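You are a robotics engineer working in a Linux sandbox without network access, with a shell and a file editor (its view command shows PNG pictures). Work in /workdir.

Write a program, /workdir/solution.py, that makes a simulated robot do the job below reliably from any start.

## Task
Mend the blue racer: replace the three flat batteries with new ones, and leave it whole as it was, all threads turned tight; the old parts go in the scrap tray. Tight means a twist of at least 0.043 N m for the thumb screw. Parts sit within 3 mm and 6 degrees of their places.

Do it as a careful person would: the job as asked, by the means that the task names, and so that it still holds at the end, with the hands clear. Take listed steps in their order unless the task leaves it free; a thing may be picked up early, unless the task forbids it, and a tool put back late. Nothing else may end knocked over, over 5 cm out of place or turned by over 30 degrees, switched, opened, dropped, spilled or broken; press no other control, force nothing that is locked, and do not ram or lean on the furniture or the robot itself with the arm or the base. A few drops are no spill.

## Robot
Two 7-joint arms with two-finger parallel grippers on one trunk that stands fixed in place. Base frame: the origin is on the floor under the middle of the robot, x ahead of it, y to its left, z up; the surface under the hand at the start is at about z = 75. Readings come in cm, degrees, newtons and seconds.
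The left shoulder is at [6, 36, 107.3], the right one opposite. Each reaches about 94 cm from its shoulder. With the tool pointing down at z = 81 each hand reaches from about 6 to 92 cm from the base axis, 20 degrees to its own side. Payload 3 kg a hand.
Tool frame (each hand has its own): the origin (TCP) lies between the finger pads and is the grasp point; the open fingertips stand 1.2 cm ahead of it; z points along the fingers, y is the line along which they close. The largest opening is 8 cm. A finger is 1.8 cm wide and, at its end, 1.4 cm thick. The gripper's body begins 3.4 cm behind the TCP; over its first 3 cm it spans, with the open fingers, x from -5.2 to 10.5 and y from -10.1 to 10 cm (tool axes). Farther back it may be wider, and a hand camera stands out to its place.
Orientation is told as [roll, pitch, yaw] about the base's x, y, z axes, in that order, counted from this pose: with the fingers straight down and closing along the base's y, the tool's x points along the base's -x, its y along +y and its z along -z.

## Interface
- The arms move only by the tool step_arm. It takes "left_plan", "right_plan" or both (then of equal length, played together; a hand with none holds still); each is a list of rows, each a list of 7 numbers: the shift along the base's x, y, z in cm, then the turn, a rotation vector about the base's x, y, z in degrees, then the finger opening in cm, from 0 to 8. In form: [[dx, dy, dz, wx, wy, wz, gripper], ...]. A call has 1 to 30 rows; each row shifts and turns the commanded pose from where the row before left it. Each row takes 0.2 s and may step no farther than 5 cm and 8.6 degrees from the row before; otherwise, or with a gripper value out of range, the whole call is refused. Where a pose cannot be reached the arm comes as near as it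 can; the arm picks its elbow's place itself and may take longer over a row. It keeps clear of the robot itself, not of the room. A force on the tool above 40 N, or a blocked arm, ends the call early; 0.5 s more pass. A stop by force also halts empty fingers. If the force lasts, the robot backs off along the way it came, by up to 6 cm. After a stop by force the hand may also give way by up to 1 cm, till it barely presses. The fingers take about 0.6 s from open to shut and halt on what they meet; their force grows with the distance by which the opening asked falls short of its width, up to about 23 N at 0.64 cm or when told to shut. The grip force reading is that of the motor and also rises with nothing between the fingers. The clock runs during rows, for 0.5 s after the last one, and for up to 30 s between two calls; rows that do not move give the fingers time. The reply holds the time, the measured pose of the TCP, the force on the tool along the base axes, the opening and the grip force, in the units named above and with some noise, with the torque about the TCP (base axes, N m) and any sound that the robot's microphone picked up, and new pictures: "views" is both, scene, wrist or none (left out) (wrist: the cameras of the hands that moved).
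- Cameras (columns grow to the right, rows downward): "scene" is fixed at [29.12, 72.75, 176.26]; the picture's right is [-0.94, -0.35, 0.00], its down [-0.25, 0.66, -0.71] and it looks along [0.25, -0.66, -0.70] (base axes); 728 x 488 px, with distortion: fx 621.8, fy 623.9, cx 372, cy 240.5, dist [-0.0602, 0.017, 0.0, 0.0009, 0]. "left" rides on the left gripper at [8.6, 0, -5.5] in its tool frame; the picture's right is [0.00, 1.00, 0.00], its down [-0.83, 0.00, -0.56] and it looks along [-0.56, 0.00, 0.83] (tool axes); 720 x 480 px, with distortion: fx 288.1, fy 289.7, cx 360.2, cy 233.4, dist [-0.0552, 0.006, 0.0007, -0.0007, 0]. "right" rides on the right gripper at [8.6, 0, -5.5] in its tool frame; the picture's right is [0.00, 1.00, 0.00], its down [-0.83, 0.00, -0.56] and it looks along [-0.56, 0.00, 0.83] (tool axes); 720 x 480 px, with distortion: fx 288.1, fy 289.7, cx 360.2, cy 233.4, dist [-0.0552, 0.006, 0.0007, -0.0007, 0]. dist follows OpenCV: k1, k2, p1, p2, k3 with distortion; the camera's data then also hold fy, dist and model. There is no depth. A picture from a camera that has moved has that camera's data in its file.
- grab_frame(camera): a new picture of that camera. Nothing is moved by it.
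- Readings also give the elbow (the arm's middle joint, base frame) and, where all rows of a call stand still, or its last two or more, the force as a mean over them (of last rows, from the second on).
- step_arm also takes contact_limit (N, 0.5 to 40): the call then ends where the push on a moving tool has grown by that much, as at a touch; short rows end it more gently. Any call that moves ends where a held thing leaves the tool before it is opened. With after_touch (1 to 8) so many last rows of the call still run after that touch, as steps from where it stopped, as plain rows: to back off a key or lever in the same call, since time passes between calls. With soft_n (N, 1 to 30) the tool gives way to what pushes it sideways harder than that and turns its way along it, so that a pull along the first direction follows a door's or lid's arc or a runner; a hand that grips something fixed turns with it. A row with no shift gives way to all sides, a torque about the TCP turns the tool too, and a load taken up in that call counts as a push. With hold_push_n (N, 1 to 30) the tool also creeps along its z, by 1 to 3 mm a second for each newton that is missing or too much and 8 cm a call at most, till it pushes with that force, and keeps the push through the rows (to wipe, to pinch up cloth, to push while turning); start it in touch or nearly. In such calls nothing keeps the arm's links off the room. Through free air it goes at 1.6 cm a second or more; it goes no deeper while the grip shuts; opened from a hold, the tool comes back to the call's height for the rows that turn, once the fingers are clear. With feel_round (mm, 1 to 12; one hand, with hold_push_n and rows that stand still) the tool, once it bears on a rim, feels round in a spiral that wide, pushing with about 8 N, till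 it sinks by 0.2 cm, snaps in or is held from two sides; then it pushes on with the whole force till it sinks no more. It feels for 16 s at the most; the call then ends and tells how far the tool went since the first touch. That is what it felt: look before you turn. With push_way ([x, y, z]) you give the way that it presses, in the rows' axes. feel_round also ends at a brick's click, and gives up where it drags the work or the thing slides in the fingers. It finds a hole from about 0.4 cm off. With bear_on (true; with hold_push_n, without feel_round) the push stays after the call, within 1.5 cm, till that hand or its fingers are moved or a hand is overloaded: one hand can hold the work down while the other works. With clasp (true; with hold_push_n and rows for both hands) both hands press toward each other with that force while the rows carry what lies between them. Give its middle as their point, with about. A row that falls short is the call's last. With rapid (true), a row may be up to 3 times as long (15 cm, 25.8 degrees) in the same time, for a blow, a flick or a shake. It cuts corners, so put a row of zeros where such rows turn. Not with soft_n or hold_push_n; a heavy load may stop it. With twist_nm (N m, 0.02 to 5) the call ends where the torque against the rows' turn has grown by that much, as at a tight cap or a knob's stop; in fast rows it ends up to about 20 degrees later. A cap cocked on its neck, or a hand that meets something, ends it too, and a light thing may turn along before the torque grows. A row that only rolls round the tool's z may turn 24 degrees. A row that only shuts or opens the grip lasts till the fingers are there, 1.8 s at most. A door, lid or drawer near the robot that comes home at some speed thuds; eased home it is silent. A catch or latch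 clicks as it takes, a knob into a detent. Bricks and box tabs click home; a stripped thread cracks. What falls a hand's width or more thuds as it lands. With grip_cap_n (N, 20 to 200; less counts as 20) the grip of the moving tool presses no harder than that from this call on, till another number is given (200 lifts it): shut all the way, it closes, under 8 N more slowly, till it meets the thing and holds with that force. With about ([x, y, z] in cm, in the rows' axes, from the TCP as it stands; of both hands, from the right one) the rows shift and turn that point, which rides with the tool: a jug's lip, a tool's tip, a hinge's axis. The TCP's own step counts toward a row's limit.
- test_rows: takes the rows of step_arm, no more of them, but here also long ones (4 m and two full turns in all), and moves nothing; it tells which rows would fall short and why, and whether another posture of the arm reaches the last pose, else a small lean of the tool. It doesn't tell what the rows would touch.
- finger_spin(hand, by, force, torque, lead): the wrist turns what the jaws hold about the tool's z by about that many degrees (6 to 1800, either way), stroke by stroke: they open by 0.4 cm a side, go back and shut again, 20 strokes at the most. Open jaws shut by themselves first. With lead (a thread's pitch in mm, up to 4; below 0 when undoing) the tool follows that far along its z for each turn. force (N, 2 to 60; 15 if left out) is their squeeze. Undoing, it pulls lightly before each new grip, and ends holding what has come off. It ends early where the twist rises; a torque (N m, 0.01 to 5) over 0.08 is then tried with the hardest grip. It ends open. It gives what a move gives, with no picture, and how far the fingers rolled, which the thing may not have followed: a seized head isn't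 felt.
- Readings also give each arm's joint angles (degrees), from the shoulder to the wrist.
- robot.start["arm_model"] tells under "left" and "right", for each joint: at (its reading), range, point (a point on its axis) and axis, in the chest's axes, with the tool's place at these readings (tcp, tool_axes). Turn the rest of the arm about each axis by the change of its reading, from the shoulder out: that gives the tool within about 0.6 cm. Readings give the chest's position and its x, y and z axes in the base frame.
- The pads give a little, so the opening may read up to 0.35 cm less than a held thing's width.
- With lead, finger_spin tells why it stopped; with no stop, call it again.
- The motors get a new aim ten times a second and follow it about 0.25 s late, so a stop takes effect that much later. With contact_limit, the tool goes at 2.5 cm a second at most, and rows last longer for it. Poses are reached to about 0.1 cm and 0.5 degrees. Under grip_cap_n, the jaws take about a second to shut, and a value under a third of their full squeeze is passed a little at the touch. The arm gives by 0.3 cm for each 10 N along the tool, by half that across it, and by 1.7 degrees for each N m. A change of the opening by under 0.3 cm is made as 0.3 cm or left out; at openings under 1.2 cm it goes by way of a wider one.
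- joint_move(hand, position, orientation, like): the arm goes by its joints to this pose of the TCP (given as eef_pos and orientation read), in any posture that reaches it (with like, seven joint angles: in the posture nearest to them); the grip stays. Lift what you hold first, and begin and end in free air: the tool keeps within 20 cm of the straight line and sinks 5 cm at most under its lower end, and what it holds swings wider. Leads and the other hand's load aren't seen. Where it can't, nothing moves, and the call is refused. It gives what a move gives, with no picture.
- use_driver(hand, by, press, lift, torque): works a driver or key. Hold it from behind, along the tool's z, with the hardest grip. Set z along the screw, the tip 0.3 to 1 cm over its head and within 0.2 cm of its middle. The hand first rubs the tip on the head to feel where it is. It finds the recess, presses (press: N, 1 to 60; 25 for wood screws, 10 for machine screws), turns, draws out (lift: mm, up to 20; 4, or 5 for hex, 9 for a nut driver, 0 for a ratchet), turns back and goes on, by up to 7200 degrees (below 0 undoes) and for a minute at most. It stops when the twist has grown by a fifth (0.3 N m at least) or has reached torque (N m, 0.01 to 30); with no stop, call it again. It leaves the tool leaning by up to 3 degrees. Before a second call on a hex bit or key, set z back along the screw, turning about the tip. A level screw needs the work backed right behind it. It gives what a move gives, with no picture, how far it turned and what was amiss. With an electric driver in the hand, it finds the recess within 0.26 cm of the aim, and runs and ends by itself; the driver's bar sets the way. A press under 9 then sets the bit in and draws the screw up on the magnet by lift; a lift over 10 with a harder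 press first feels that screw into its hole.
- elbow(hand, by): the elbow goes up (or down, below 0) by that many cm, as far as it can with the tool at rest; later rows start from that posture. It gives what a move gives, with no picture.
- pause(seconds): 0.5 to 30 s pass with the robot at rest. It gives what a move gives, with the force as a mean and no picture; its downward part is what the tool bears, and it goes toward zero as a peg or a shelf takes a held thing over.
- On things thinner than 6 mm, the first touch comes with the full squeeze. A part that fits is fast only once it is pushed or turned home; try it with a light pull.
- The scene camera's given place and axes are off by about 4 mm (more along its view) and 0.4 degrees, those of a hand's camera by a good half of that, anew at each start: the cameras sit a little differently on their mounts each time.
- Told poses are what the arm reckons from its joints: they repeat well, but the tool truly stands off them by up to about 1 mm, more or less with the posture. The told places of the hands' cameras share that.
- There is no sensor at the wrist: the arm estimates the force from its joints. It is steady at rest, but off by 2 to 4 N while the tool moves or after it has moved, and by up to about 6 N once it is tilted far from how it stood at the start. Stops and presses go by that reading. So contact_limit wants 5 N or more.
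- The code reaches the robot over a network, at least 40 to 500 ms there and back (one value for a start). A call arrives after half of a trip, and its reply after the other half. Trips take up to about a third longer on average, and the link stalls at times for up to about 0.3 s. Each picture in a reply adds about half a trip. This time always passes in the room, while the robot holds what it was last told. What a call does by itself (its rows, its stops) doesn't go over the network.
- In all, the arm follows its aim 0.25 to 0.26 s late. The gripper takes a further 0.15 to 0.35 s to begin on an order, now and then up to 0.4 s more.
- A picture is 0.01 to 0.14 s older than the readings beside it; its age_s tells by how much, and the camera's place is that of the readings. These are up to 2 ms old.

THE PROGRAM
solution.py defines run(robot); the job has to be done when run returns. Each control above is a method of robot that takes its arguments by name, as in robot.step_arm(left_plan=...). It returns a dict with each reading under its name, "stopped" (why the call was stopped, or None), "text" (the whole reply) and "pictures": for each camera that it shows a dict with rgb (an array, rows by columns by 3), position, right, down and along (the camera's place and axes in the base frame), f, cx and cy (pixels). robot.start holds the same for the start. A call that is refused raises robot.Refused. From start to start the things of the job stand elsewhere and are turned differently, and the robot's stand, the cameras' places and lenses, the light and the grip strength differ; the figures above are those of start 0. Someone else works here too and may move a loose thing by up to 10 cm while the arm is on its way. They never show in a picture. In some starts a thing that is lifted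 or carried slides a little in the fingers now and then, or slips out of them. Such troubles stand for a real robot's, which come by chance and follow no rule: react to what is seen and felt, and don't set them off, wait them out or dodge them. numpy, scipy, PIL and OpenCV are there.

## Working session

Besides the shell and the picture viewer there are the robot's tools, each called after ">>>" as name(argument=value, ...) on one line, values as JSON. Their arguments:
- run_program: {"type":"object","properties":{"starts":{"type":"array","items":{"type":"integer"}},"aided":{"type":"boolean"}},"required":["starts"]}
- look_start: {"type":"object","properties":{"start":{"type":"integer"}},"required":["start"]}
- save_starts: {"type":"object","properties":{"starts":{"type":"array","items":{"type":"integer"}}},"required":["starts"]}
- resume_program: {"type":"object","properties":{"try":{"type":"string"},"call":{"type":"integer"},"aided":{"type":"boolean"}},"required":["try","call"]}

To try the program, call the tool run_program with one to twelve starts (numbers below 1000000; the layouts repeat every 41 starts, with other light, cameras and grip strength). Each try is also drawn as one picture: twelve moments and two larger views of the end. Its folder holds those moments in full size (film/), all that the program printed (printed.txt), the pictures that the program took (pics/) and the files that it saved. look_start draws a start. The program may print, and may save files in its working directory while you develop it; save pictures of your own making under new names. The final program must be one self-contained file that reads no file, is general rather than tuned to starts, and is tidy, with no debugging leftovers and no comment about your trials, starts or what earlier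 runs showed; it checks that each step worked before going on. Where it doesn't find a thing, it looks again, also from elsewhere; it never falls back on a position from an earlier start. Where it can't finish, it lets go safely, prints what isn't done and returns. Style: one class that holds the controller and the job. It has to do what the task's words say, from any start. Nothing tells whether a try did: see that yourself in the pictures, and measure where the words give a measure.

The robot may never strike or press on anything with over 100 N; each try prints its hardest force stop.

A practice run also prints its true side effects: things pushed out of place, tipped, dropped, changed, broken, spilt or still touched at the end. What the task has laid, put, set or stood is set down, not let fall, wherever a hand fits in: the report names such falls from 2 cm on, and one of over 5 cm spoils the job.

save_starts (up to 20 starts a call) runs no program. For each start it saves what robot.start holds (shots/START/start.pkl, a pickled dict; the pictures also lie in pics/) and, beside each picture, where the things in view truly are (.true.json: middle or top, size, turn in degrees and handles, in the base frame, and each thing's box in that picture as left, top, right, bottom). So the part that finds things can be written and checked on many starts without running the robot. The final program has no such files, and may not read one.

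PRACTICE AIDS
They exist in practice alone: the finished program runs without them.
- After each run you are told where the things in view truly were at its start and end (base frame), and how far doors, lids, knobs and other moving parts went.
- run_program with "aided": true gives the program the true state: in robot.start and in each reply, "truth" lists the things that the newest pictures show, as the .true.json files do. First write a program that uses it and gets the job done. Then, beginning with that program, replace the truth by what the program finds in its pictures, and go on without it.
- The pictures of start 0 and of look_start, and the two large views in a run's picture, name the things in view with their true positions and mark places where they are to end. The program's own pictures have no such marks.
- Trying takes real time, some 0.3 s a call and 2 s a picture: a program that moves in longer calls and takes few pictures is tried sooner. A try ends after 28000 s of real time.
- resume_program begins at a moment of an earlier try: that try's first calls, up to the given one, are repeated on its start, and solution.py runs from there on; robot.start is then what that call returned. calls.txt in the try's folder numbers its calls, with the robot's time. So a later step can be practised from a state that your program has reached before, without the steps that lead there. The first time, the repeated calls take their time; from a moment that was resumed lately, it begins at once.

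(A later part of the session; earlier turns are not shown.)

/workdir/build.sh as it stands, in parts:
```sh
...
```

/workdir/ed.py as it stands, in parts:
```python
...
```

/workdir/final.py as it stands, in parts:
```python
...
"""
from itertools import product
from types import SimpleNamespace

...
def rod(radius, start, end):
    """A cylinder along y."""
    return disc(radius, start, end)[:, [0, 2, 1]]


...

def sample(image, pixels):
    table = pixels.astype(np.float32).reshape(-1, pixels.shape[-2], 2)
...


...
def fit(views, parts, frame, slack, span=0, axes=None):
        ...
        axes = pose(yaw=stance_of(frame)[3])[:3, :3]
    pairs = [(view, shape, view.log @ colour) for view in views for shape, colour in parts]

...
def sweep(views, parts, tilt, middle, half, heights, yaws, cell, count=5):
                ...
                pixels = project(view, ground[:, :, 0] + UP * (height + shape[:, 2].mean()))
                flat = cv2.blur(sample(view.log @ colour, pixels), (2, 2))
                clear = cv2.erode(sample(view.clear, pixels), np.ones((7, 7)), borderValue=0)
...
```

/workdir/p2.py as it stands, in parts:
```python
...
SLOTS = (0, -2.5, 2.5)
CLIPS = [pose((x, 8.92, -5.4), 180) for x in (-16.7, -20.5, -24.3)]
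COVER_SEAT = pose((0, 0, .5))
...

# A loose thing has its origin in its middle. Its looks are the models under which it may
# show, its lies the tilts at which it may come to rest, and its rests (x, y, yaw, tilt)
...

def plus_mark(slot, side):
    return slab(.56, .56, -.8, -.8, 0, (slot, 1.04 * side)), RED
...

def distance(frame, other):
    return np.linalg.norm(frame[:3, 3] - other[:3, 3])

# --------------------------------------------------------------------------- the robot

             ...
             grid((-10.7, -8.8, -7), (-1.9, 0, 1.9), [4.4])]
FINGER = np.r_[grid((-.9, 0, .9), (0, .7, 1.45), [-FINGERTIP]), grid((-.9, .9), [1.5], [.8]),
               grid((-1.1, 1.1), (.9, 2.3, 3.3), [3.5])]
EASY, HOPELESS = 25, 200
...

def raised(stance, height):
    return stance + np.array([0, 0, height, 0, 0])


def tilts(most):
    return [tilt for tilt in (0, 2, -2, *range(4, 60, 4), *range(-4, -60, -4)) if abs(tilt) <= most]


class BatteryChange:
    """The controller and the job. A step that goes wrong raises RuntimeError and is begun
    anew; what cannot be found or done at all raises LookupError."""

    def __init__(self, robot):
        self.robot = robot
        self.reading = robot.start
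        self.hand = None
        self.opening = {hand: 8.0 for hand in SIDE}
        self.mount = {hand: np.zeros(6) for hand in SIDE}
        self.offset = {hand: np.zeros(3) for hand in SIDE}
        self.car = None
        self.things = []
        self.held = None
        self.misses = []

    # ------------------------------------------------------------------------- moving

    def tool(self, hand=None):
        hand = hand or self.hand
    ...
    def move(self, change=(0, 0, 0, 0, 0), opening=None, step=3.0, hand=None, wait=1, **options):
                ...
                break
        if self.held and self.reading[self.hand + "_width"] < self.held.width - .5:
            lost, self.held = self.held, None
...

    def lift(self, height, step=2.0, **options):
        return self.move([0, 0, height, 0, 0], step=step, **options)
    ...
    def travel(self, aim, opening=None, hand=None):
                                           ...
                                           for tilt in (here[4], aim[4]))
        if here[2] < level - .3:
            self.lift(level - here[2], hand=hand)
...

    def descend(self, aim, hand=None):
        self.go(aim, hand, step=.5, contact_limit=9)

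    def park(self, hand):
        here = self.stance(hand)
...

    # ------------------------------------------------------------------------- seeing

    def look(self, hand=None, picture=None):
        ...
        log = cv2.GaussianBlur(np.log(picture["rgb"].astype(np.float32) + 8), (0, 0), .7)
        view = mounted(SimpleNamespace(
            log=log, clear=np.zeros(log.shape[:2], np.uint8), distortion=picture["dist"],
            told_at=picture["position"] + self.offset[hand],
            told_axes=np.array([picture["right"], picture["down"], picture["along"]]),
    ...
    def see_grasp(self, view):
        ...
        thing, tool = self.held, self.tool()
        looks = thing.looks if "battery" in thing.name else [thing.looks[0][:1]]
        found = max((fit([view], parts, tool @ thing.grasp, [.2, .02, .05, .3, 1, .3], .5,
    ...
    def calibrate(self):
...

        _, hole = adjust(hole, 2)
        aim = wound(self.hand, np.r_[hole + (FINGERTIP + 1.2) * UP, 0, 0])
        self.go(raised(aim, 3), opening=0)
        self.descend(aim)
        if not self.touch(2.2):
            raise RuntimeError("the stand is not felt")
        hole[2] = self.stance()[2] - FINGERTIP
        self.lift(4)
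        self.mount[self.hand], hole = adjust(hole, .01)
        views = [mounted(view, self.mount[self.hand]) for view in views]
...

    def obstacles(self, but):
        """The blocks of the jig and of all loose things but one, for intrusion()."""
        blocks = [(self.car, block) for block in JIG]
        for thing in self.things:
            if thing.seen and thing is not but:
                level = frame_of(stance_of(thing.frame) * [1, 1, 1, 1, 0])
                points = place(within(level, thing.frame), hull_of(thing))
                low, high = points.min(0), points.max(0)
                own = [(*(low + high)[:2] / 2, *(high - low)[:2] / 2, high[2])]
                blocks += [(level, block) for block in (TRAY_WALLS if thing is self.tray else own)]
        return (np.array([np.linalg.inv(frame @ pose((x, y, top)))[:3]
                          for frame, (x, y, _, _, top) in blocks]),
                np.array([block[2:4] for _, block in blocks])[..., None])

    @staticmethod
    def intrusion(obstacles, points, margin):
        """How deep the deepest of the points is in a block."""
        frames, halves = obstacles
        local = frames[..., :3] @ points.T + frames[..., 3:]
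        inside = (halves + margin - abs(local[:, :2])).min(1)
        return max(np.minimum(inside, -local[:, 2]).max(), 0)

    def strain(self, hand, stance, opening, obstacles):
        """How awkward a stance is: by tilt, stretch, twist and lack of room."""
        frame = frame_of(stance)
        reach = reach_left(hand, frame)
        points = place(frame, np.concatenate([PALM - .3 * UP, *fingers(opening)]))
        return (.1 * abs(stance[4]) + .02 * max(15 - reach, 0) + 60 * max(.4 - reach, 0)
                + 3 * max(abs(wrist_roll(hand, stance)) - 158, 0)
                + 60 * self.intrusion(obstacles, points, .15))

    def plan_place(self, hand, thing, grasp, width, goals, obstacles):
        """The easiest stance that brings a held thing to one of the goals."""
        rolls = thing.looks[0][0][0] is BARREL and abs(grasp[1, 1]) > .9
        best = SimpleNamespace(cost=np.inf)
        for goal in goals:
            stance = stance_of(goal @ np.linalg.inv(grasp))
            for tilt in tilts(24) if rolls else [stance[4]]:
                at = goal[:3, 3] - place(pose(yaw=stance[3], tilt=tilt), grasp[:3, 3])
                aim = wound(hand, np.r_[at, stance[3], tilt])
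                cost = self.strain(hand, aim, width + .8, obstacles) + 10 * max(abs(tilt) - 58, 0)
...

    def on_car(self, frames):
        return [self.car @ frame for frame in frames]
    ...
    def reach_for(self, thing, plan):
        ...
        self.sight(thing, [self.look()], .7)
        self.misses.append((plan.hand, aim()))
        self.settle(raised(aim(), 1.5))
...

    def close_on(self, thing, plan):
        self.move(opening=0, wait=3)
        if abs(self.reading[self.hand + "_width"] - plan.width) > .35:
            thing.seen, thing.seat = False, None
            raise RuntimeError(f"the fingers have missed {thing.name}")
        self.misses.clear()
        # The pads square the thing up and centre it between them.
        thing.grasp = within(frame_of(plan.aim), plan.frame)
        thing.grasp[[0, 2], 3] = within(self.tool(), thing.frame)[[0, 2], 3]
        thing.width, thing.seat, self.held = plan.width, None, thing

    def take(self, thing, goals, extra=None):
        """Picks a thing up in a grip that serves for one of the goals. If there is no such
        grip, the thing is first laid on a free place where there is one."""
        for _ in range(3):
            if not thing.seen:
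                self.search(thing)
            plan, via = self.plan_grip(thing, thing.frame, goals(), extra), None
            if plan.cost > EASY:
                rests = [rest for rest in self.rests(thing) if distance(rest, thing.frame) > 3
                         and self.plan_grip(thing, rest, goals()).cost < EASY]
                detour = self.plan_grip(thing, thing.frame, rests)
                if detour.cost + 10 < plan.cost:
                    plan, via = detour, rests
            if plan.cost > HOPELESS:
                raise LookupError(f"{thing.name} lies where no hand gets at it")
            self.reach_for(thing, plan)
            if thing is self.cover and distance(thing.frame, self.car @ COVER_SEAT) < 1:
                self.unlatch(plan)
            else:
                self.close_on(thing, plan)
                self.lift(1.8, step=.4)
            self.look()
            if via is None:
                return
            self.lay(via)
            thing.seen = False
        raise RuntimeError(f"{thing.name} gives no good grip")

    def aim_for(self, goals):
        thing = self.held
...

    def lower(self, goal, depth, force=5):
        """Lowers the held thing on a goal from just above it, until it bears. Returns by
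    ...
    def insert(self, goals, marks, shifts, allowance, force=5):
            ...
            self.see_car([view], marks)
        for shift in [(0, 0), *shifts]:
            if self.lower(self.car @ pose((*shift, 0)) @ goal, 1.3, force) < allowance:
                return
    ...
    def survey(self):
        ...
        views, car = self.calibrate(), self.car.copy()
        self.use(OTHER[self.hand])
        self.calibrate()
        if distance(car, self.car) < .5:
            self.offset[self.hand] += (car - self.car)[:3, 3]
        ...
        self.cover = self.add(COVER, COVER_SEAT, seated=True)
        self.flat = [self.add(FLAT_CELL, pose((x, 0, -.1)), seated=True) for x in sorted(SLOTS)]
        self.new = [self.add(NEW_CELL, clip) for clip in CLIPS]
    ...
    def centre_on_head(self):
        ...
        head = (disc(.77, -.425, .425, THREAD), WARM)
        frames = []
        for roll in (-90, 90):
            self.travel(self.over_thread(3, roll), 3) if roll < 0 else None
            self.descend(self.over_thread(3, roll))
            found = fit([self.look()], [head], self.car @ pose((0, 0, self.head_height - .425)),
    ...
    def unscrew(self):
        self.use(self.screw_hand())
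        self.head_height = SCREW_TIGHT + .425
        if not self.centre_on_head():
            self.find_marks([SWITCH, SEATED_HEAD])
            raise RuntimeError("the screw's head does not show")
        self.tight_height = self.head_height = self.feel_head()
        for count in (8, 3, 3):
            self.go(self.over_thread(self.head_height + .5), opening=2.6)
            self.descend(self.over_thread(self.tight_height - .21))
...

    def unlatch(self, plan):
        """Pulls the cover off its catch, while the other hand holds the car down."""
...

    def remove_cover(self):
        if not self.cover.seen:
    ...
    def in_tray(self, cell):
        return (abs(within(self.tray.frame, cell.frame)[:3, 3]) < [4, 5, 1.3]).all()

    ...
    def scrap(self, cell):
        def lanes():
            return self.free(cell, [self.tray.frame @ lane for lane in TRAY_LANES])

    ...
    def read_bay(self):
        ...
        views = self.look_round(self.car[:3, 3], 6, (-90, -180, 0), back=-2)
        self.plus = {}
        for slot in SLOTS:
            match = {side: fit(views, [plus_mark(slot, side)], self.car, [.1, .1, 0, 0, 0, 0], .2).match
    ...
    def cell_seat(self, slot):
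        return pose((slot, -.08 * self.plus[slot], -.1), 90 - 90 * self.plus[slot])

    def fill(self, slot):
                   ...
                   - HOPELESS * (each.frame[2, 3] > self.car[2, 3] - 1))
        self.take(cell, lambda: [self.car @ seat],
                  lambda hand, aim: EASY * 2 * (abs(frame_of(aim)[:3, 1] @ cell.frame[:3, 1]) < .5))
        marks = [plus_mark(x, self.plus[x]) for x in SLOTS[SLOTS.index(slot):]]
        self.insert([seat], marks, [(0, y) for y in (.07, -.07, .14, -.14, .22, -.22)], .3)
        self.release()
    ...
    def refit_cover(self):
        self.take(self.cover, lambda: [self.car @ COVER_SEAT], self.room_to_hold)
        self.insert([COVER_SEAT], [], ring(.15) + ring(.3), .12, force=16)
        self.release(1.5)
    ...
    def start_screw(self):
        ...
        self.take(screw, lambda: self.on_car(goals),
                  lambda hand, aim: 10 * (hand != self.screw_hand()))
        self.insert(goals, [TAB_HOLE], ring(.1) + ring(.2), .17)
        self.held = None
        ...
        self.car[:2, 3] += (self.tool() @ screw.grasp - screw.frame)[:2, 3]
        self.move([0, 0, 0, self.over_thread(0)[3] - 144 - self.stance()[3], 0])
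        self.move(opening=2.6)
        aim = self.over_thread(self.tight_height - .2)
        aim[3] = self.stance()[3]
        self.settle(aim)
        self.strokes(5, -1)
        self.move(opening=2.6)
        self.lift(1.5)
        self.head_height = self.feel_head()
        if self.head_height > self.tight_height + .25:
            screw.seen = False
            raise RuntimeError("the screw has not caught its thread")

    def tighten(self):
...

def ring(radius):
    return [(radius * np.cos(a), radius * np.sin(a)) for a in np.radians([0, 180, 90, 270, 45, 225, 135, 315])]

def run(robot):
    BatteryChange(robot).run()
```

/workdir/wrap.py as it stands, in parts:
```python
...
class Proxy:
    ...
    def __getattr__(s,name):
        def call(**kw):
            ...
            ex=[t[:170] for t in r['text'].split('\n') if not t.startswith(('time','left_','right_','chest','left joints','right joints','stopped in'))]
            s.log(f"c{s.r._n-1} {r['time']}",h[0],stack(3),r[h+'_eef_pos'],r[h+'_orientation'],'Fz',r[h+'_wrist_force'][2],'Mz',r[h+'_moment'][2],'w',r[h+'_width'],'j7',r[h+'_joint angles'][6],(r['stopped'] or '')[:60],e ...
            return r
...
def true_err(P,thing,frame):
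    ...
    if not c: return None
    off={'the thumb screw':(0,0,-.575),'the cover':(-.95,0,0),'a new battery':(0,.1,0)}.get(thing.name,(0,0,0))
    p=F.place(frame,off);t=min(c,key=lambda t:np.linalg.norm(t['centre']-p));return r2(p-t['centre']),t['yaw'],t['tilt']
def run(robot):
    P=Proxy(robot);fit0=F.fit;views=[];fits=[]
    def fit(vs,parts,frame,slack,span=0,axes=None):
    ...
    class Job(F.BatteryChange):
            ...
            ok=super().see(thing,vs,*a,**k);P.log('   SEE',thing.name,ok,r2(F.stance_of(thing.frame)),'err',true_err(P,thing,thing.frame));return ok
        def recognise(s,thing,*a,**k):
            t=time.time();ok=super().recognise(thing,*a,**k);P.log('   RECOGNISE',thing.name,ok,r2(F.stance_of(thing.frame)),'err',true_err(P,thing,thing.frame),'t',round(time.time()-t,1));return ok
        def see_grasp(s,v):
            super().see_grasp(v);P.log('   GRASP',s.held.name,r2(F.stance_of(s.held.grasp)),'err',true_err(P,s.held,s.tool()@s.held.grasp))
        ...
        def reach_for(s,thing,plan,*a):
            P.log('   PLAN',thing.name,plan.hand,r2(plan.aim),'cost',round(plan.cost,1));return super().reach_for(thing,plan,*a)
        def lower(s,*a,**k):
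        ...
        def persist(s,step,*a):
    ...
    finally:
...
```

```bash
cd /workdir && cp p1.py p1_old.py && cp p2.py p2_old.py && python3 - <<'E'
from ed import sub
sub([
('from itertools import product\n','from collections import namedtuple\nfrom itertools import product\n'),
('''    """A cylinder along y."""
    return disc(radius, start, end)[:, [0, 2, 1]]
''','''    """A cylinder along x."""
    return disc(radius, start, end)[:, ::-1]


def ring(*radii):
    """Level shifts in eight directions, for each of the radii."""
    return [radius * np.array([np.cos(way), np.sin(way), 0]) for radius in radii
            for way in np.radians([0, 180, 90, 270, 45, 225, 135, 315])]


def distance(frame, other):
    return np.linalg.norm(frame[:3, 3] - other[:3, 3])


def intrusion(obstacles, points, margin):
    """How deep the deepest of the points is in one of the blocks."""
    frames, halves = obstacles
    local = frames[..., :3] @ points.T + frames[..., 3:]
    inside = (halves + margin - abs(local[:, :2])).min(1)
    return max(np.minimum(inside, -local[:, 2]).max(), 0)
'''),
('''def sample(image, pixels):''','''def shade(view, colour):
    """The view as an image of one colour."""
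    if tuple(colour) not in view.shades:
        view.shades[tuple(colour)] = view.log @ colour
    return view.shades[tuple(colour)]


def sample(image, pixels):'''),
('(view, shape, view.log @ colour) for','(view, shape, shade(view, colour)) for'),
('sample(view.log @ colour, pixels)','sample(shade(view, colour), pixels)'),
],'p1.py')
s=open('p2.py').read()
def between(a,b,new):
    global s
    i=s.index(a);j=s.index(b,i);s=s[:i]+new+s[j:]
between('# A loose thing has its origin','def plus_mark','''# A grip holds a width, with the thing's middle so far up the pads (the bite), under a tilt
# of the hand up to a limit. The hand may be turned on the thing, set off along it, and skew
# to it, which the pads put right as they shut.
Grip = namedtuple("Grip", "width bite tilt turn along skew cost", defaults=(0, 0, 0, 0))
END_GRIP = Grip(4.8, -.47, 40, turn=90)
SIDE_GRIPS = [Grip(1.4, .4, 44, 0, along, skew, 4 + 2 * abs(along) + .3 * abs(skew))
              for along, skew in product((0, 1.6, -1.6), (0, 25, -25))]

# A loose thing has its origin in its middle. Its looks are the models under which it may
# show, its lies the tilts at which it may come to rest, and its rests (x, y, yaw, tilt)
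# free places on the board.
HEAD, SHANK = disc(.77, -.425, .425), disc(.2, -1.575, -.9)
SCREW = dict(
    name="the thumb screw", rolls=False, lies=(90, 180), cell=.13, turns=range(0, 360, 20),
    looks=[[(HEAD, WARM), (SHANK, colour)] for colour in (-ORANGE, LIGHT)],
    grips=[Grip(1.47, .15, 56)],
    rests=[(x, 12.2, 90, tilt) for x in (1.5, 7.5, 13.5) for tilt in (90, 114)])
LID, TAB = slab(4.95, 2.95, -.5, .58, .4), slab(.95, .8, -.5, -.2, .2, THREAD)
COVER = dict(
    name="the cover", rolls=False, lies=(0,), cell=.25, turns=range(0, 360, 8),
    looks=[[(LID, colour), (TAB, colour)] for colour in (-ORANGE, LIGHT)],
    grips=[Grip(5.85, .25, 40)],
    rests=[(-20.7, -3, 0, 0), (21.2, -3.4, 0, 0), (21.2, -3.4, 180, 0)])
BARREL, PLUS_END = rod(.7, -2.38, 2.38), rod(.7, 1.18, 2.38)
CELL = dict(
    rolls=True, lies=(0,), cell=.15, grips=[END_GRIP, *SIDE_GRIPS],
    rests=[(x, y, yaw, 0) for x, y in ((-21.5, -3), (21.5, -3), (5, 11.5))
           for yaw in range(0, 360, 45)])
FLAT_CELL = dict(CELL, name="a flat battery", turns=range(0, 180, 10),
                 looks=[[(BARREL, colour)] for colour in (LIGHT, -ORANGE, -PINK)])
NEW_CELL = dict(CELL, name="a new battery", turns=range(0, 360, 10),
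                looks=[[(BARREL, ORANGE), (PLUS_END, RED)]])
TRAY = dict(
    name="the scrap tray", rolls=False, lies=(0,), cell=.3, turns=range(0, 180, 8),
    looks=[[(np.r_[slab(5.25, 4.25, 1.5, 1.5, .8), slab(5.1, 4.1, -1.5, -1.5, .8)], PINK)]])
TRAY_WALLS = [(0, 4.3, 5.3, .4, 1.5), (0, -4.3, 5.3, .4, 1.5),
              (5.3, 0, .4, 4.3, 1.5), (-5.3, 0, .4, 4.3, 1.5)]
TRAY_LANES = [pose((0, y, z), yaw + half_turn) for z in (-.4, .2, .8) for half_turn in (0, 180)
              for y, yaw in ((-2.1, 0), (0, 0), (2.1, 0), (0, 45), (0, -45))]


''')
between('def distance(frame, other)','# --------------------------------------------------------------------------- the robot','')
between('def ring(radius)','def run(robot)','')
open('p2.py','w').write(s)
sub([('pose((x, 8.92, -5.4), 180)','pose((x, 8.92, -5.4), -90)')])
s=open('p2.py').read()
between('    def __init__(self, robot):','    # ------------------------------------------------------------------------- moving','''    def __init__(self, robot):
        self.robot = robot
        self.reading = robot.start
        self.hand = None
        self.opening = {hand: 8.0 for hand in SIDE}
        self.mount = {hand: np.zeros(6) for hand in SIDE}
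        self.offset = {hand: np.zeros(3) for hand in SIDE}
        self.first_views = []
        self.car = self.screw = self.cover = self.tray = self.held = None
        self.things, self.flat, self.new = [], [], []
        self.head_height, self.tight_height = SCREW_TIGHT + .425, None
        self.plus = {}
        self.misses = []

''')
between('        if self.held and self.reading[self.hand + "_width"] <','    def lift(','''        if self.held and (self.reading[self.hand + "_width"] < self.held.width - .5
                          or "left the tool" in (self.reading["stopped"] or "")):
            lost, self.held = self.held, None
            lost.frame, lost.seen = self.tool() @ lost.grasp, False
            raise RuntimeError(f"{lost.name} left the fingers")
        return bool(self.reading["stopped"])

''')
between('        if here[2] < level - .3:','    def descend','''        step = 1.5 if self.held else 3
        if here[2] < level - .3:
            self.lift(level - here[2], step, hand=hand)
        self.go(raised(aim, max(level - aim[2], 0)), hand, opening=opening, step=step)

''')
between('    def park(self, hand):','    # ------------------------------------------------------------------------- seeing','''    def is_twisted(self, hand, limit):
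        return abs(self.reading[hand + "_joint angles"][2]) > limit

    def park(self, hand):
        """Takes a hand up and aside, where its arm can return to a plain posture."""
        here = self.stance(hand)
        self.lift(max(TABLE_HEIGHT + 22 - here[2], 0), hand=hand)
        self.move(np.array([48, 47 * SIDE[hand], TABLE_HEIGHT + 33, 0, 0]) - self.stance(hand),
                  step=4, hand=hand)
        if self.is_twisted(hand, 20):
            try:
                self.reading = self.robot.joint_move(
                    hand=hand, position=list(self.reading[hand + "_eef_pos"]),
                    orientation=[0, 0, 0], like=[-15, -20, 0, 130, 0, 70, -15])
            except self.robot.Refused as refusal:
                print(refusal)

    def use(self, hand):
        """Makes this the hand at work, with the other one out of its way."""
        if hand != self.hand:
            self.park(OTHER[hand])
            self.hand = hand
        if self.is_twisted(hand, 60):
            self.park(hand)

''')
between('    def obstacles(self, but):','    def on_car(','''    def obstacles(self, but):
        """The blocks of the jig and of all loose things but one, for intrusion()."""
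        blocks = [(self.car, block) for block in JIG]
        for thing in self.things:
            if thing.seen and thing is not but:
                level = frame_of(stance_of(thing.frame) * [1, 1, 1, 1, 0])
                points = place(within(level, thing.frame), hull_of(thing))
                low, high = points.min(0), points.max(0)
                own = [(*(low + high)[:2] / 2, *(high - low)[:2] / 2, high[2])]
                blocks += [(level, block) for block in (TRAY_WALLS if thing is self.tray else own)]
        return (np.array([np.linalg.inv(frame @ pose((x, y, top)))[:3]
                          for frame, (x, y, _, _, top) in blocks]),
                np.array([block[2:4] for _, block in blocks])[..., None])

    def plan_place(self, hand, thing, grasp, width, goals, obstacles, limit=np.inf):
        """The easiest stance that brings a held thing to one of the ranked goals."""
        best = SimpleNamespace(cost=limit)
        for crowding, goal in goals:
            if crowding >= best.cost:
                break
            _, _, _, yaw, lean = stance_of(goal @ np.linalg.inv(grasp))
            for tilt in tilts(24) if thing.rolls and abs(grasp[1, 0]) > .9 else [lean]:
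                cost = crowding + .1 * abs(tilt) + 10 * max(abs(tilt) - 58, 0)
                if cost < best.cost:
                    at = goal[:3, 3] - place(pose(yaw=yaw, tilt=tilt), grasp[:3, 3])
                    aim = wound(hand, np.r_[at, yaw, tilt])
                    cost += strain(hand, aim, width + .8, obstacles)
                    if cost < best.cost:
                        best = SimpleNamespace(cost=cost, aim=aim, goal=goal)
        return best

    def grips_on(self, thing, frame):
        """All ways for either hand to take hold of a thing at a frame."""
        _, _, _, yaw, lean = stance_of(frame)
        on_end = thing is self.screw and abs(frame[2, 2]) > .8
        if on_end:
            lean = 0 if frame[2, 2] > 0 else 180
        for grip, yaw in product(thing.grips, range(0, 180, 30) if on_end else [yaw]):
            point, yaw = place(frame, (grip.along, 0, 0)), yaw + grip.skew
            squared = pose(point, yaw, 0 if grip.turn else lean) @ pose((-grip.along, 0, 0))
            slope = 0 if on_end else abs(frame[2, 0 if grip.turn else 1])
            most = 0 if on_end and not lean else grip.tilt
            for half_turn, tilt in product((0, 180), tilts(most)):
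                pad = np.array([0, 0, grip.bite + slope * grip.width / 2 - FINGERTIP])
                if thing is self.screw and tilt:
                    # A tilted finger holds it nearer to its low corner, to clear the ground.
                    room = (height_at_rest(thing, lean) - .26) / abs(np.sin(np.radians(tilt)))
                    pad[0] = -np.sign(tilt) * np.clip(room - .9, -.7, 0)
                tool = pose(point, yaw + grip.turn + half_turn, tilt) @ pose(-pad)
                for hand in SIDE:
                    yield SimpleNamespace(
                        hand=hand, aim=wound(hand, stance_of(tool)), grip=grip, tool=tool,
                        frame=squared, opening=min(grip.width + 1.4 + .05 * abs(grip.skew), 7.6),
                        cost=grip.cost + .1 * abs(tilt) + 60 * slope + (hand != self.hand))

    def plan_grip(self, thing, frame, goals, extra=lambda plan: 0, limit=HOPELESS):
        """The easiest grip on a thing at a frame that also serves for one of the goals.
        Where there is none, its cost is the limit."""
        obstacles, best = self.obstacles(thing), SimpleNamespace(cost=limit)
        goals = ranked(thing, goals, obstacles)
        for plan in sorted(self.grips_on(thing, frame), key=lambda each: each.cost):
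            if plan.cost >= best.cost:
                break
            plan.cost += strain(plan.hand, plan.aim, plan.opening, obstacles) + extra(plan)
            plan.cost += 12 * sum(np.linalg.norm((plan.aim - aim) / [1, 1, 1, 15, 15]) < 1
                                  for aim in self.misses)
            plan.grasp, spare = within(plan.tool, plan.frame), best.cost - plan.cost
            placing = self.plan_place(plan.hand, thing, plan.grasp, plan.grip.width, goals,
                                      obstacles, spare)
            if placing.cost < spare:
                plan.cost, best = plan.cost + placing.cost, plan
        return best

    def way_out(self, thing):
        """The level shift that frees a thing just taken from what hangs over it."""
        points = np.concatenate([place(thing.grasp, hull_of(thing)), PALM, *fingers(thing.width)])
        points, obstacles = place(self.tool(), points) + 1.6 * UP, self.obstacles(thing)
        return min([np.zeros(3), *ring(1, 2.5, 4.5)], key=lambda shift:
                   intrusion(obstacles, points + shift, .2) + .02 * np.linalg.norm(shift))

    def rests(self, thing):
        return [self.car @ pose((x, y, BOARD + height_at_rest(thing, tilt)), yaw, tilt)
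                for x, y, yaw, tilt in thing.rests]

''')
between('def raised(stance, height):','def tilts(','''def raised(stance, height):
    return stance + np.array([0, 0, height, 0, 0])


def strain(hand, stance, opening, obstacles):
    """How awkward a stance is: by stretch, twist and lack of room."""
    frame, roll = frame_of(stance), abs(wrist_roll(hand, stance))
    reach = reach_left(hand, frame)
    points = place(frame, np.concatenate([PALM - .3 * UP, *fingers(opening)]))
    return (.02 * max(15 - reach, 0) + 60 * max(.4 - reach, 0) + .004 * roll
            + 3 * max(roll - 152, 0) + 80 * intrusion(obstacles, points, .15))


def ranked(thing, goals, obstacles):
    """The goals with their costs for crowding and for height, the best first."""
    shape = np.concatenate([hull_of(thing) * scale for scale in (0, .5, 1)])
    costs = np.array([60 * intrusion(obstacles, place(goal, shape), .3) + 8 * goal[2, 3]
                      for goal in goals])
    return [(costs[k] - costs.min(), goals[k]) for k in costs.argsort()]


''')
between('    def close_on(self, thing, plan):','    def lower(','''    def close_on(self, thing, plan):
        self.move(opening=0, wait=3)
        if abs(self.reading[self.hand + "_width"] - plan.grip.width) > .35:
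            thing.seen, thing.seat = False, None
            raise RuntimeError(f"the fingers have missed {thing.name}")
        self.misses.clear()
        # The pads square the thing up and centre it between them.
        thing.grasp = plan.grasp.copy()
        if not plan.grip.skew:
            thing.grasp[[0, 2], 3] = within(self.tool(), thing.frame)[[0, 2], 3]
        thing.width, thing.seat, self.held = plan.grip.width, None, thing

    def take(self, thing, goals, extra=lambda plan: 0):
        """Picks a thing up in a grip that serves for one of the goals. If there is no such
        grip, the thing is first laid on a free place where there is one."""
        for _ in range(3):
            if not thing.seen:
                self.search(thing)
            plan, via = self.plan_grip(thing, thing.frame, goals(), extra), None
            if plan.cost > EASY:
                rests = [rest for rest in self.rests(thing) if distance(rest, thing.frame) > 3
                         and self.plan_grip(thing, rest, goals(), limit=EASY).cost < EASY]
                detour = self.plan_grip(thing, thing.frame, rests) if rests else plan
                if detour.cost + 10 < plan.cost:
                    plan, via = detour, rests
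            if plan.cost >= HOPELESS:
                raise LookupError(f"{thing.name} lies where no hand gets at it")
            self.reach_for(thing, plan)
            if thing is self.cover and self.is_covered():
                self.unlatch(plan)
            else:
                self.close_on(thing, plan)
                shift = self.way_out(thing)
                if shift.any():
                    self.lift(.4)
                    self.move([*shift, 0, 0], step=.4, contact_limit=6)
                self.lift(1.8, step=.4)
            self.look()
            if via is None:
                return
            self.lay(via)
            thing.seen = False
        raise RuntimeError(f"{thing.name} gives no good grip")

    def aim_for(self, goals):
        thing, obstacles = self.held, self.obstacles(self.held)
        return self.plan_place(self.hand, thing, thing.grasp, thing.width,
                               ranked(thing, goals, obstacles), obstacles)

''')
between('    def unlatch(self, plan):','    def remove_cover(','''    def is_covered(self):
        seat = within(self.car @ COVER_SEAT, self.cover.frame)
        return np.linalg.norm(seat[:3, 3]) < .5 and seat[0, 0] > .99

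    def unlatch(self, plan):
        """Pulls the cover off its catch, while the other hand holds the car down."""
        other = OTHER[self.hand]
        press = self.holding_stance(other, plan.aim)
        outside = press + [-3, 12 * SIDE[other], 10, 0, 0]
        try:
            self.go(outside, other, opening=3)
            self.go(raised(press, 1.6), other, step=2)
            if not self.touch(2.6, 6, other) or abs(self.stance(other)[2] - press[2]) > .5:
                raise RuntimeError("the other hand does not feel the racer")
            self.move(hand=other, wait=8, hold_push_n=15, bear_on=True, push_way=[0, 0, -1])
            self.close_on(self.cover, plan)
            gap = self.stance()[2] - self.stance(other)[2]
            self.lift(1.2, step=.1)
            if self.stance()[2] - self.stance(other)[2] < gap + .8:
                self.go(plan.aim, step=.3)
                self.cover.seat, self.held = COVER_SEAT, None
                self.move(opening=plan.opening)
                raise RuntimeError("the cover does not come off its catch")
        finally:
            held, self.held = self.held, None
            self.move([0, 3 * SIDE[other], 4, 0, 0], hand=other, step=2)
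            self.move(outside - self.stance(other), hand=other)
            self.park(other)
            self.held = held

    def holding_stance(self, hand, facing):
        """The stance that presses on the chassis in front of the other hand's stance."""
        end = np.sign(frame_of(facing)[:3, 0] @ self.car[:3, 0])
        return wound(hand, stance_of(self.car @ pose((8.7 * end, 0, 1.5), 90 + 90 * end, -28)))

    def room_to_hold(self, plan):
        """The cost of a grip on the seated cover that leaves the other hand no way in."""
        if not self.is_covered():
            return 0
        other = OTHER[plan.hand]
        press = frame_of(self.holding_stance(other, plan.aim))
        return (HOPELESS * (plan.tool[1, 0] * SIDE[plan.hand] > 0 or plan.aim[4] > 1)
                + 20 * max(.4 - reach_left(other, press), 0))

''')
open('p2.py','w').write(s)
sub([
('view = mounted(SimpleNamespace(\n            log=log, clear=np.zeros(log.shape[:2], np.uint8), distortion=picture["dist"],\n            told_at=picture["position"] + self.offset[hand],',
 'view = mounted(SimpleNamespace(\n            log=log, shades={}, clear=np.zeros(log.shape[:2], np.uint8),\n            distortion=picture["dist"], told_at=picture["position"] + self.offset[hand],'),
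('thing.looks if "battery" in thing.name else','thing.looks if thing.rolls else'),
('self.misses.append((plan.hand, aim()))','self.misses.append(aim())'),
('for shift in [(0, 0), *shifts]:\n            if self.lower(self.car @ pose((*shift, 0)) @ goal','for shift in [np.zeros(3), *shifts]:\n            if self.lower(self.car @ pose(shift) @ goal'),
('pose((x, 0, -.1)), seated=True) for x in sorted(SLOTS)]','pose((x, 0, -.1), 90), seated=True)\n                     for x in sorted(SLOTS)]'),
('-.1), 90 - 90 * self.plus[slot])','-.1), 90 * self.plus[slot])'),
('''        self.take(cell, lambda: [self.car @ seat],
                  lambda hand, aim: EASY * 2 * (abs(frame_of(aim)[:3, 1] @ cell.frame[:3, 1]) < .5))
''','''        self.take(cell, lambda: [self.car @ seat],
                  lambda plan: HOPELESS * (plan.grip is not END_GRIP))
'''),
('[(0, y) for y in (.07, -.07, .14, -.14, .22, -.22)]','grid([0], (.07, -.07, .14, -.14, .22, -.22), [0])'),
('ring(.15) + ring(.3)','ring(.15, .3)'),('ring(.1) + ring(.2)','ring(.1, .2)'),
('lambda hand, aim: 10 * (hand != self.screw_hand())','lambda plan: 10 * (plan.hand != self.screw_hand())'),
('return self.free(cell, [self.tray.frame @ lane for lane in TRAY_LANES])','return [self.tray.frame @ lane for lane in TRAY_LANES]'),
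('< [4, 5, 1.3]).all()','< [5, 4, 1.6]).all()'),
('''        self.plus = {}
        for slot in SLOTS:''','''        for slot in SLOTS:'''),
('''        _, hole = adjust(hole, 2)
        aim = wound(self.hand, np.r_[hole + (FINGERTIP + 1.2) * UP, 0, 0])
        self.go(raised(aim, 3), opening=0)
        self.descend(aim)
        if not self.touch(2.2):
            raise RuntimeError("the stand is not felt")
        hole[2] = self.stance()[2] - FINGERTIP
        self.lift(4)
''','''        aim = wound(self.hand, np.r_[hole + FINGERTIP * UP, 0, 0])
        if reach_left(self.hand, frame_of(aim)) > 1:
            aim[:3] = adjust(hole, 2)[1] + FINGERTIP * UP
            self.go(raised(aim, 4.2), opening=0)
            self.descend(raised(aim, 1.2))
            if not self.touch(2.2):
                raise RuntimeError("the stand is not felt")
            hole = np.r_[aim[:2], self.stance()[2] - FINGERTIP]
            self.lift(4)
'''),
('''        self.use(OTHER[self.hand])
        self.calibrate()
''','''        self.use(OTHER[self.hand])
        self.first_views = views + self.calibrate()
'''),
('''            self.travel(self.over_thread(3, roll), 3) if roll < 0 else None
''',''),
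('''        frames = []
        for roll in (-90, 90):''','''        frames = []
        self.travel(self.over_thread(3, -90), 3)
        for roll in (-90, 90):'''),
('''        self.head_height = SCREW_TIGHT + .425
        if not self.centre''','''        if not self.centre'''),
('''        self.tight_height = self.head_height = self.feel_head()
''','''        self.head_height = self.feel_head()
        self.tight_height = self.tight_height or self.head_height
'''),
('''        aim = self.over_thread(self.tight_height - .2)
        aim[3] = self.stance()[3]
        self.settle(aim)
        self.strokes(5, -1)
        self.move(opening=2.6)
        self.lift(1.5)
        self.head_height = self.feel_head()
        if self.head_height > self.tight_height + .25:
            screw.seen = False
            raise RuntimeError("the screw has not caught its thread")
''','''        for _ in range(3):
            aim = self.over_thread(self.tight_height - .2)
            aim[3] = self.stance()[3]
            self.move(opening=2.6)
            self.settle(aim)
            self.strokes(5, -1)
            self.move(opening=2.6)
            self.lift(1.5)
            self.head_height = self.feel_head()
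            if self.head_height < self.tight_height + .27:
                return
        screw.seen = False
        raise RuntimeError("the screw has not caught its thread")
'''),
('''- 144 - self.stance()[3], 0])
        self.move(opening=2.6)
''','''- 144 - self.stance()[3], 0])
'''),
])
sub([("'a new battery':(0,.1,0)","'a new battery':(.1,0,0)"),
("'j7',r[h+'_joint angles'][6]","'j',[int(r[h+'_joint angles'][k]) for k in (0,2,6)]"),
("v.clear=np.packbits(v.clear);del v.log","v.clear=np.packbits(v.clear);del v.log;v.shades={}"),
("'cost',round(plan.cost,1))","'cost',round(plan.cost,1),tuple(plan.grip)[3:6])"),
],'wrap.py')
E
./build.sh; cat > t8.py <<'E'
import final as F,numpy as np,time,sys
from types import SimpleNamespace as NS
np.set_printoptions(suppress=True,linewidth=200,precision=1)
def job(bx,by,tray=(20.6,7.8,-90)):
    j=F.BatteryChange(NS(start={}));j.car=F.pose((bx,by,83.1),90);j.hand='left' if by>0 else 'right'
    j.screw=j.add(F.SCREW,F.pose((*F.THREAD,F.SCREW_LOOSE)));j.cover=j.add(F.COVER,F.COVER_SEAT,True)
    j.flat=[j.add(F.FLAT_CELL,F.pose((x,0,-.1),90),True) for x in sorted(F.SLOTS)];j.new=[j.add(F.NEW_CELL,c) for c in F.CLIPS]
    j.tray=j.add(F.TRAY,F.pose((*tray[:2],F.BOARD+1.5),tray[2]-90));return j
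def do(j,th,goals,extra=lambda p:0):
    t=time.time();p=j.plan_grip(th,th.frame,goals,extra)
    if p.cost>=F.HOPELESS: return 'NONE'
    j.hand=p.hand;j.held=th;th.grasp=p.grasp;th.width=p.grip.width;q=j.aim_for(goals);th.frame=q.goal;j.held=None
    g=F.stance_of(F.within(j.tray.frame if th in j.flat else j.car,q.goal))
    return f"{p.hand[0]}{p.cost:.0f}"+(f"t{p.aim[4]:.0f}/{q.aim[4]:.0f}" if abs(p.aim[4])+abs(q.aim[4])>.5 else '')+('S' if th.rolls and not p.grip.turn else '')+(f"({g[1]:.0f},{g[2]:.1f},{g[3]:.0f})" if th in j.flat and (g[2]>-.3 or abs(np.sin(np.radians(g[3])))>.1) else f'@{g[0]:.0f}' if th is j.cover else '')+(f' T{time.time()-t:.1f}' if time.time()-t>1 else '')
if __name__=='__main__':
  for bx,by,tr in [(63.3,12,(-3.4,13.2,-168))]+[(x,y,(20.6,7.8,-90)) for x in (63.3,73.3,78.3) for y in (-8,-3,2,7,12)]:
    j=job(bx,by,tr);o=[do(j,j.screw,j.on_car(F.upright(F.STAND,F.SCREW_STOOD))),do(j,j.cover,j.rests(j.cover),j.room_to_hold),'|']
    o+=[do(j,c,[j.tray.frame@l for l in F.TRAY_LANES]) for c in j.flat]+['|'];j.plus={0:1,-2.5:-1,2.5:-1}
    o+=[do(j,c,[j.car@j.cell_seat(s)]) for c,s in zip(j.new,F.SLOTS)]+['|',do(j,j.cover,[j.car@F.COVER_SEAT],j.room_to_hold),do(j,j.screw,j.on_car(F.upright(F.THREAD,F.SCREW_LOOSE,range(-90,91,45))))]
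    print(bx,by,*o)
E
python3 t8.py
```

```text
Traceback (most recent call last):
  File "/workdir/t8.py", line 18, in <module>
    o+=[do(j,c,[j.tray.frame@l for l in F.TRAY_LANES]) for c in j.flat]+['|'];j.plus={0:1,-2.5:-1,2.5:-1}
        ~~^^^^^^^^^^^^^^^^^^^^^^^^^^^^^^^^^^^^^^^^^^^^
  File "/workdir/t8.py", line 13, in do
    g=F.stance_of(F.within(j.tray.frame if th in j.flat else j.car,q.goal))
                                           ^^^^^^^^^^^^
ValueError: The truth value of an array with more than one element is ambiguous. Use a.any() or a.all()
```

```bash
cd /workdir && sed -i "s/th in j.flat/'flat' in th.name/g" t8.py && python3 t8.py
```

```text
63.3 12 l13 l0@21 | l0(-0,-0.4,45) l0(-0,0.8,0) l0(-2,0.8,0) | l18 l0 l0 | l0@0 l24
63.3 -8 r0 r0@-21 | r0(0,-0.4,-45) r0(0,0.8,-135) r0 | r1 r0 r0 | r0@0 r0
63.3 -3 r0 r0@-21 | r0(0,-0.4,-45) r0(0,0.8,-135) r1 | r6 r0 r0 | r0@0 r0
63.3 2 l0 l0@21 | l0(0,-0.4,-45) l0(2,0.8,-0) l0(0,0.8,-0) | r22 r0 r0 | l1@0 l1
63.3 7 l0 l0@21 | l0(0,-0.4,-45) l0(2,0.8,-0) l0(0,0.8,-0) | l30 l0 l0 | l0@0 l1
63.3 12 l0 l0@21 | l0(0,-0.4,-45) l0(2,0.8,-0) l0(0,0.8,-0) | l18 l0 l0 | l0@0 l1
73.3 -8 r0 r1@-21 | r1(0,-0.4,-45) r1(0,0.8,-135) r1 | r1 r0 r0 | r1@0 r0
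73.3 -3 r0 r1@-21 | r1 r1t0/-2 r3t0/-24 | r1 r0 r0 | r1@0 r0
73.3 2 l1 l1@21 | l0(0,-0.4,-45) l0(2,0.8,-0) l0(0,0.8,-0) | r11 r0 r0 | l2@0 l1
73.3 7 l1 l1@21 | l0(0,-0.4,-45) l0(2,0.8,-0) l0(0,0.8,-0) | l20 l0 l1 | l1@0 l1
73.3 12 l1 l1@21 | l0(0,-0.4,-45) l0(2,0.8,-0) l0(0,0.8,-0) | l9 l0 l0 | l1@0 l1
78.3 -8 r0 r1@-21 | r1 r1t0/-4 r3t0/-24 | r1 r0 r1 | r1@0 r0
78.3 -3 r0 r1@-21 | r2t0/-12 r3t0/-16 r4t-2/-24 | r1 r0 r1t0/-2 | r1@0 r0
78.3 2 r1 l2@21 | l1t-8/0(0,-0.4,-45) l1(-2,0.8,-0) l1(0,0.8,-0) | r8t0/-12 r1t0/-2 r2t0/-16 | l2@0 r2
78.3 7 l1 l1@21 | l0(0,-0.4,-45) l1(0,0.8,-0) l1(-2,0.8,-0) | l16 l1t-4/0 l2t-16/0 | l1@0 l1
78.3 12 l1 l1@21 | l0(0,-0.4,-45) l1(0,0.8,-0) l1(-2,0.8,-0) | l5 l1 l1 | l1@0 l1
```

```bash
cd /workdir && python3 - <<'E'
from ed import sub
sub([
('''TRAY_LANES = [pose((0, y, z), yaw + half_turn) for z in (-.4, .2, .8) for half_turn in (0, 180)
              for y, yaw in ((-2.1, 0), (0, 0), (2.1, 0), (0, 45), (0, -45))]
''','''TRAY_LANES = [pose((0, y, z + rise), yaw + half_turn)
              for y, z, yaw in ((-2.1, -.4, 0), (0, -.4, 0), (2.1, -.4, 0), (0, 0, 45), (0, 0, -45))
              for rise, half_turn in product((0, .6, 1.2), (0, 180))]
'''),
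('''def upright(place_xy, height, yaws=range(0, 360, 45)):
    return [pose((*place_xy, height), yaw) for yaw in yaws]''','''def upright(hole, height):
    return [pose((*hole, height), yaw) for yaw in range(0, 360, 15)]'''),
('upright(THREAD, SCREW_LOOSE, range(-90, 91, 45))','upright(THREAD, SCREW_LOOSE)'),
('range(0, 180, 30) if on_end','range(0, 180, 15) if on_end'),
('''def strain(hand, stance, opening, obstacles):
    """How awkward a stance is: by stretch, twist and lack of room."""
    frame, roll = frame_of(stance), abs(wrist_roll(hand, stance))
    reach = reach_left(hand, frame)
    points = place(frame, np.concatenate([PALM - .3 * UP, *fingers(opening)]))
    return (.02 * max(15 - reach, 0) + 60 * max(.4 - reach, 0) + .004 * roll
            + 3 * max(roll - 152, 0) + 80 * intrusion(obstacles, points, .15))


''',''),
('''    def plan_place(self''','''    def strain(self, hand, stance, opening, obstacles):
        """How awkward a stance is: by stretch, twist, lack of room and mishaps at it."""
        frame, roll = frame_of(stance), abs(wrist_roll(hand, stance))
        reach = reach_left(hand, frame)
        points = place(frame, np.concatenate([PALM - .3 * UP, *fingers(opening)]))
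        mishaps = sum(np.linalg.norm((stance - miss) / [1.5, 1.5, 4, 20, 15]) < 1
                      for miss in self.misses)
        return (.02 * max(15 - reach, 0) + 60 * max(.4 - reach, 0) + .004 * roll + 15 * mishaps
                + 3 * max(roll - 160, 0) + 80 * intrusion(obstacles, points, .15))

    def plan_place(self'''),
('cost += strain(hand, aim','cost += self.strain(hand, aim'),
('''            plan.cost += strain(plan.hand, plan.aim, plan.opening, obstacles) + extra(plan)
            plan.cost += 12 * sum(np.linalg.norm((plan.aim - aim) / [1, 1, 1, 15, 15]) < 1
                                  for aim in self.misses)
''','''            plan.cost += self.strain(plan.hand, plan.aim, plan.opening, obstacles) + extra(plan)
'''),
('        self.misses.append(aim())\n',''),
('        self.misses.clear()\n',''),
('''        for _ in range(7):
            try:
                return step(*arguments)
            except RuntimeError as trouble:
                print(trouble)
''','''        self.misses = []
        for _ in range(7):
            try:
                return step()
            except RuntimeError as trouble:
                print(trouble)
                self.misses.append(self.stance())
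'''),
('def persist(self, step, *arguments):','def persist(self, step):'),
('if abs(aim - self.stance())[:3].max() > .3:','if (abs(aim - self.stance()) > [.3, .3, .3, 3, 3]).any():'),
])
E
sed -i 's/,range(-90,91,45))/)/' t8.py; ./build.sh; python3 t8.py
cat > faults.py <<'E'
"""dev: drops held things at random places of their carries"""
import numpy as np,zlib
def install(P,job,CFG,stack):
    c=CFG['faults'];rng=np.random.default_rng([c.get('seed',0),zlib.crc32(str(P.start['left_eef_pos']).encode()+P.start['pictures']['left']['rgb'][:9].tobytes())])
    S=dict(held=None,left=None,step=None,n=0,done=set())
    def hook(name,kw):
        if name!='step_arm': return
        if job.held is not S['held']:
            S['held']=job.held;S['left']=None
            if job.held is not None:
                key=(id(job.held),job.step_no);p=c['p'].get(job.held.name.split()[-2 if job.held.rolls else -1],0)
                if key not in S['done'] and S['n']<c.get('most',99):
                    S['done'].add(key)
                    if rng.random()<p: S['left']=rng.uniform(*{'screw':(1.5,20),'cover':(2,32),'flat':(1.5,31),'new':(1.5,34)}[job.held.name.split()[-2 if job.held.rolls else -1]])
        k=job.hand+'_plan' if job.hand else None
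        if S['left'] is None or k not in kw or 'unlatch' in stack(3): return
        rows=[list(r) for r in kw[k]]
        for i,r in enumerate(rows):
            S['left']-=np.linalg.norm(r[:3])
            if S['left']<0: break
        else: return
        S['left']=None;S['n']+=1;i=max(i-1,0);rows=rows[:i+4]
        for r in rows[i:]: r[6]=job.held.width+.7
        rows+=[[0]*6+[rows[-1][6]]]*max(i+4-len(rows),0)
        r=P.r.step_arm(**{k:rows});P.log('FAULT',job.held.name,r[job.hand+'_eef_pos'])
        return {k:[[0]*7]*4}
    P.hook=hook
E
python3 - <<'E'
import sys;sys.path.insert(0,'/workdir')
from ed import sub
sub([("P.log('STEP',getattr(step,'__name__',''));return","s.step_no=getattr(s,'step_no',0)+1;P.log('STEP',s.step_no,getattr(step,'__name__',''));return")],'/workdir/wrap.py')
E
rm -f cfg.json
```

```text
63.3 12 l11 l0@21 | l3(-0,0.0,45) l10(-0,0.8,0) l0(-2,0.8,0) | l1 l0 l0 | l0@0 l24
63.3 -8 r0 r0@-21 | r0 r1 r3t0/-24 | r1 r0 r0 | r0@0 r0
63.3 -3 r0 r0@-21 | r1 r1 r3t0/24 | r1 r0 r0 | r0@0 r0
63.3 2 l0 l0@21 | l0 l0 l3t0/-24 | r2 r0 r0 | l1@0 l0
63.3 7 l0 l0@21 | l0 l0 l3t0/-24 | l6 l0 l0 | l0@0 l0
63.3 12 l0 l0@21 | l0 l0 l3t0/-24 | l1 l0 l0 | l0@0 l0
73.3 -8 r0 r1@-21 | r1 r1 r3t0/-24 | r1 r0 r0 | r1@0 r0
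73.3 -3 r0 r1@-21 | r1 r1t0/-2 r3t0/-24 | r1 r0 r0 | r1@0 r0
73.3 2 l1 l1@21 | l1 l0 l3t0/-24 | r2 r0 r0 | l2@0 l1
73.3 7 l1 l1@21 | l0 l0 l3t0/-24 | l1 l0 l1 | l1@0 l1
73.3 12 l0 l1@21 | l0 l0 l3t0/-24 | l1 l0 l0 | l1@0 l0
78.3 -8 r0 r1@-21 | r1 r1t0/-4 r3t0/-24 | r1 r0 r1 | r1@0 r0
78.3 -3 r0 r1@-21 | r2t0/-12 r3t0/-16 r4t-2/-24 | r1 r0 r1t0/-2 | r1@0 r0
78.3 2 r1 l2@21 | l1t-8/0 l1 l3t0/-24 | r3t0/-12 r1t0/-2 r2t0/-16 | l2@0 r1
78.3 7 l1 l1@21 | l1 l1 l3t0/-24 | l1 l1t-4/0 l2t-16/0 | l1@0 l1
78.3 12 l1 l1@21 | l1 l1 l3t0/-24 | l1 l1 l1 | l1@0 l1
```

```bash
cd /workdir && python3 - <<'E'
from ed import sub
sub([
('''TRAY_WALLS = [(0, 4.3, 5.3, .4, 1.5), (0, -4.3, 5.3, .4, 1.5),
              (5.3, 0, .4, 4.3, 1.5), (-5.3, 0, .4, 4.3, 1.5)]''','''TRAY_WALLS = [(0, 4.1, 5.1, .3, 1.5), (0, -4.1, 5.1, .3, 1.5),
              (5.1, 0, .3, 4.1, 1.5), (-5.1, 0, .3, 4.1, 1.5)]'''),
('''FINGER = np.r_[grid((-.9, 0, .9), (0, .7, 1.45), [-FINGERTIP]), grid((-.9, .9), [1.5], [.8]),
               grid((-1.1, 1.1), (.9, 2.3, 3.3), [3.5])]''','''FINGER = np.r_[grid((-.9, -.3, .3, .9), np.linspace(0, 1.45, 4), [-FINGERTIP]),
               grid((-.9, .9), [1.5], [.8]), grid((-1.1, 1.1), (.9, 2.3, 3.3), [3.5])]'''),
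])
sub([('''        def recognise(s,thing,*a,**k):
            t=time.time();ok=super().recognise(thing,*a,**k);P.log('   RECOGNISE',thing.name,ok,r2(F.stance_of(thing.frame)),'err',true_err(P,thing,thing.frame),'t',round(time.time()-t,1));return ok
''','''        def recognise(s,thing,vs,middle,half,*a):
            tr=list({tuple(t['centre']):t for v in vs for t in v.truth if t['name']==NAMES[thing.name]}.values())
            tr=[t for t in tr if not any(o.seen and o is not thing and o.name==thing.name and np.linalg.norm(o.frame[:3,3]-t['centre'])<1.1 for o in s.things)]
            case=dict(views=[v.n for v in vs],first=[v.n for v in s.first_views],car=s.car.copy(),things=[(o.name,o.frame.copy(),o.seen,o.seat) for o in s.things],k=[o is thing for o in s.things].index(True),middle=middle,half=half,truth=tr);cases.append(case)
            t=time.time();ok=super().recognise(thing,vs,middle,half,*a);P.truth=tr or P.truth;e=true_err(P,thing,thing.frame)
            P.log('   RECOGNISE',thing.name,ok,r2(F.stance_of(F.within(s.car,thing.frame))),'err',e,'t',round(time.time()-t,1),'TRUE',[(r2(F.within(s.car,F.pose(t['centre']))[:3,3]),t['yaw'],t['tilt'],r2(np.array(t['foot_top_z'])-s.car[2,3])) for t in tr])
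            if CFG.get('cheat') and tr and thing is not s.tray and (not ok or np.linalg.norm(e[0])>.5):
                import faults;thing.frame=faults.cheat(F,fit0,thing,vs,tr[0]);ok=thing.seen=True;P.log('   CHEAT',r2(F.stance_of(F.within(s.car,thing.frame))),true_err(P,thing,thing.frame))
            return ok
'''),
('views=[];fits=[]','views=[];fits=[];cases=[]'),
("pickle.dump((views,fits),open('fits.pkl','wb'))","pickle.dump((views,fits),open('fits.pkl','wb'));pickle.dump(cases,open('cases.pkl','wb'))"),
],'wrap.py')
open('faults.py','a').write('''
OFF={'the thumb screw':(0,0,-.575),'the cover':(-.95,0,0),'a new battery':(.1,0,0)}
def cheat(F,fit,thing,vs,t):
    best=None
    tl=(0,90,114,180) if 'screw' in thing.name else (0,15,-15,30,-30,48,-48)
    for yaw in range(0,360,15):
        for tilt in tl:
            T=F.pose(t['centre'],yaw,tilt)@F.pose(-np.array(OFF.get(thing.name,(0,0,0))))
            h=np.ptp(F.place(T,F.hull_of(thing))[:,2])
            if abs(h-np.ptp(t['foot_top_z']))>1.2: continue
            for parts in thing.looks:
                r=fit(vs,parts,T,[.1,.1,.1,0 if thing.rolls else 6,6,6])
                if best is None or r.match>best.match: best=r
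    return best.frame
''')
E
./build.sh; python3 t8.py | head -2; echo '{"cheat":true,"faults":{"seed":1,"p":{"screw":0,"cover":0.5,"flat":0.7,"new":0.7}}}' > cfg.json
```

```text
63.3 12 l0 l0@21 | l3(-0,0.0,45) l10(-0,0.8,0) l0(-2,0.8,0) | l1 l0 l0 | l0@0 l9
63.3 -8 r0 r0@-21 | r0 r1 r3t0/-24 | r1 r0 r0 | r0@0 r0
```

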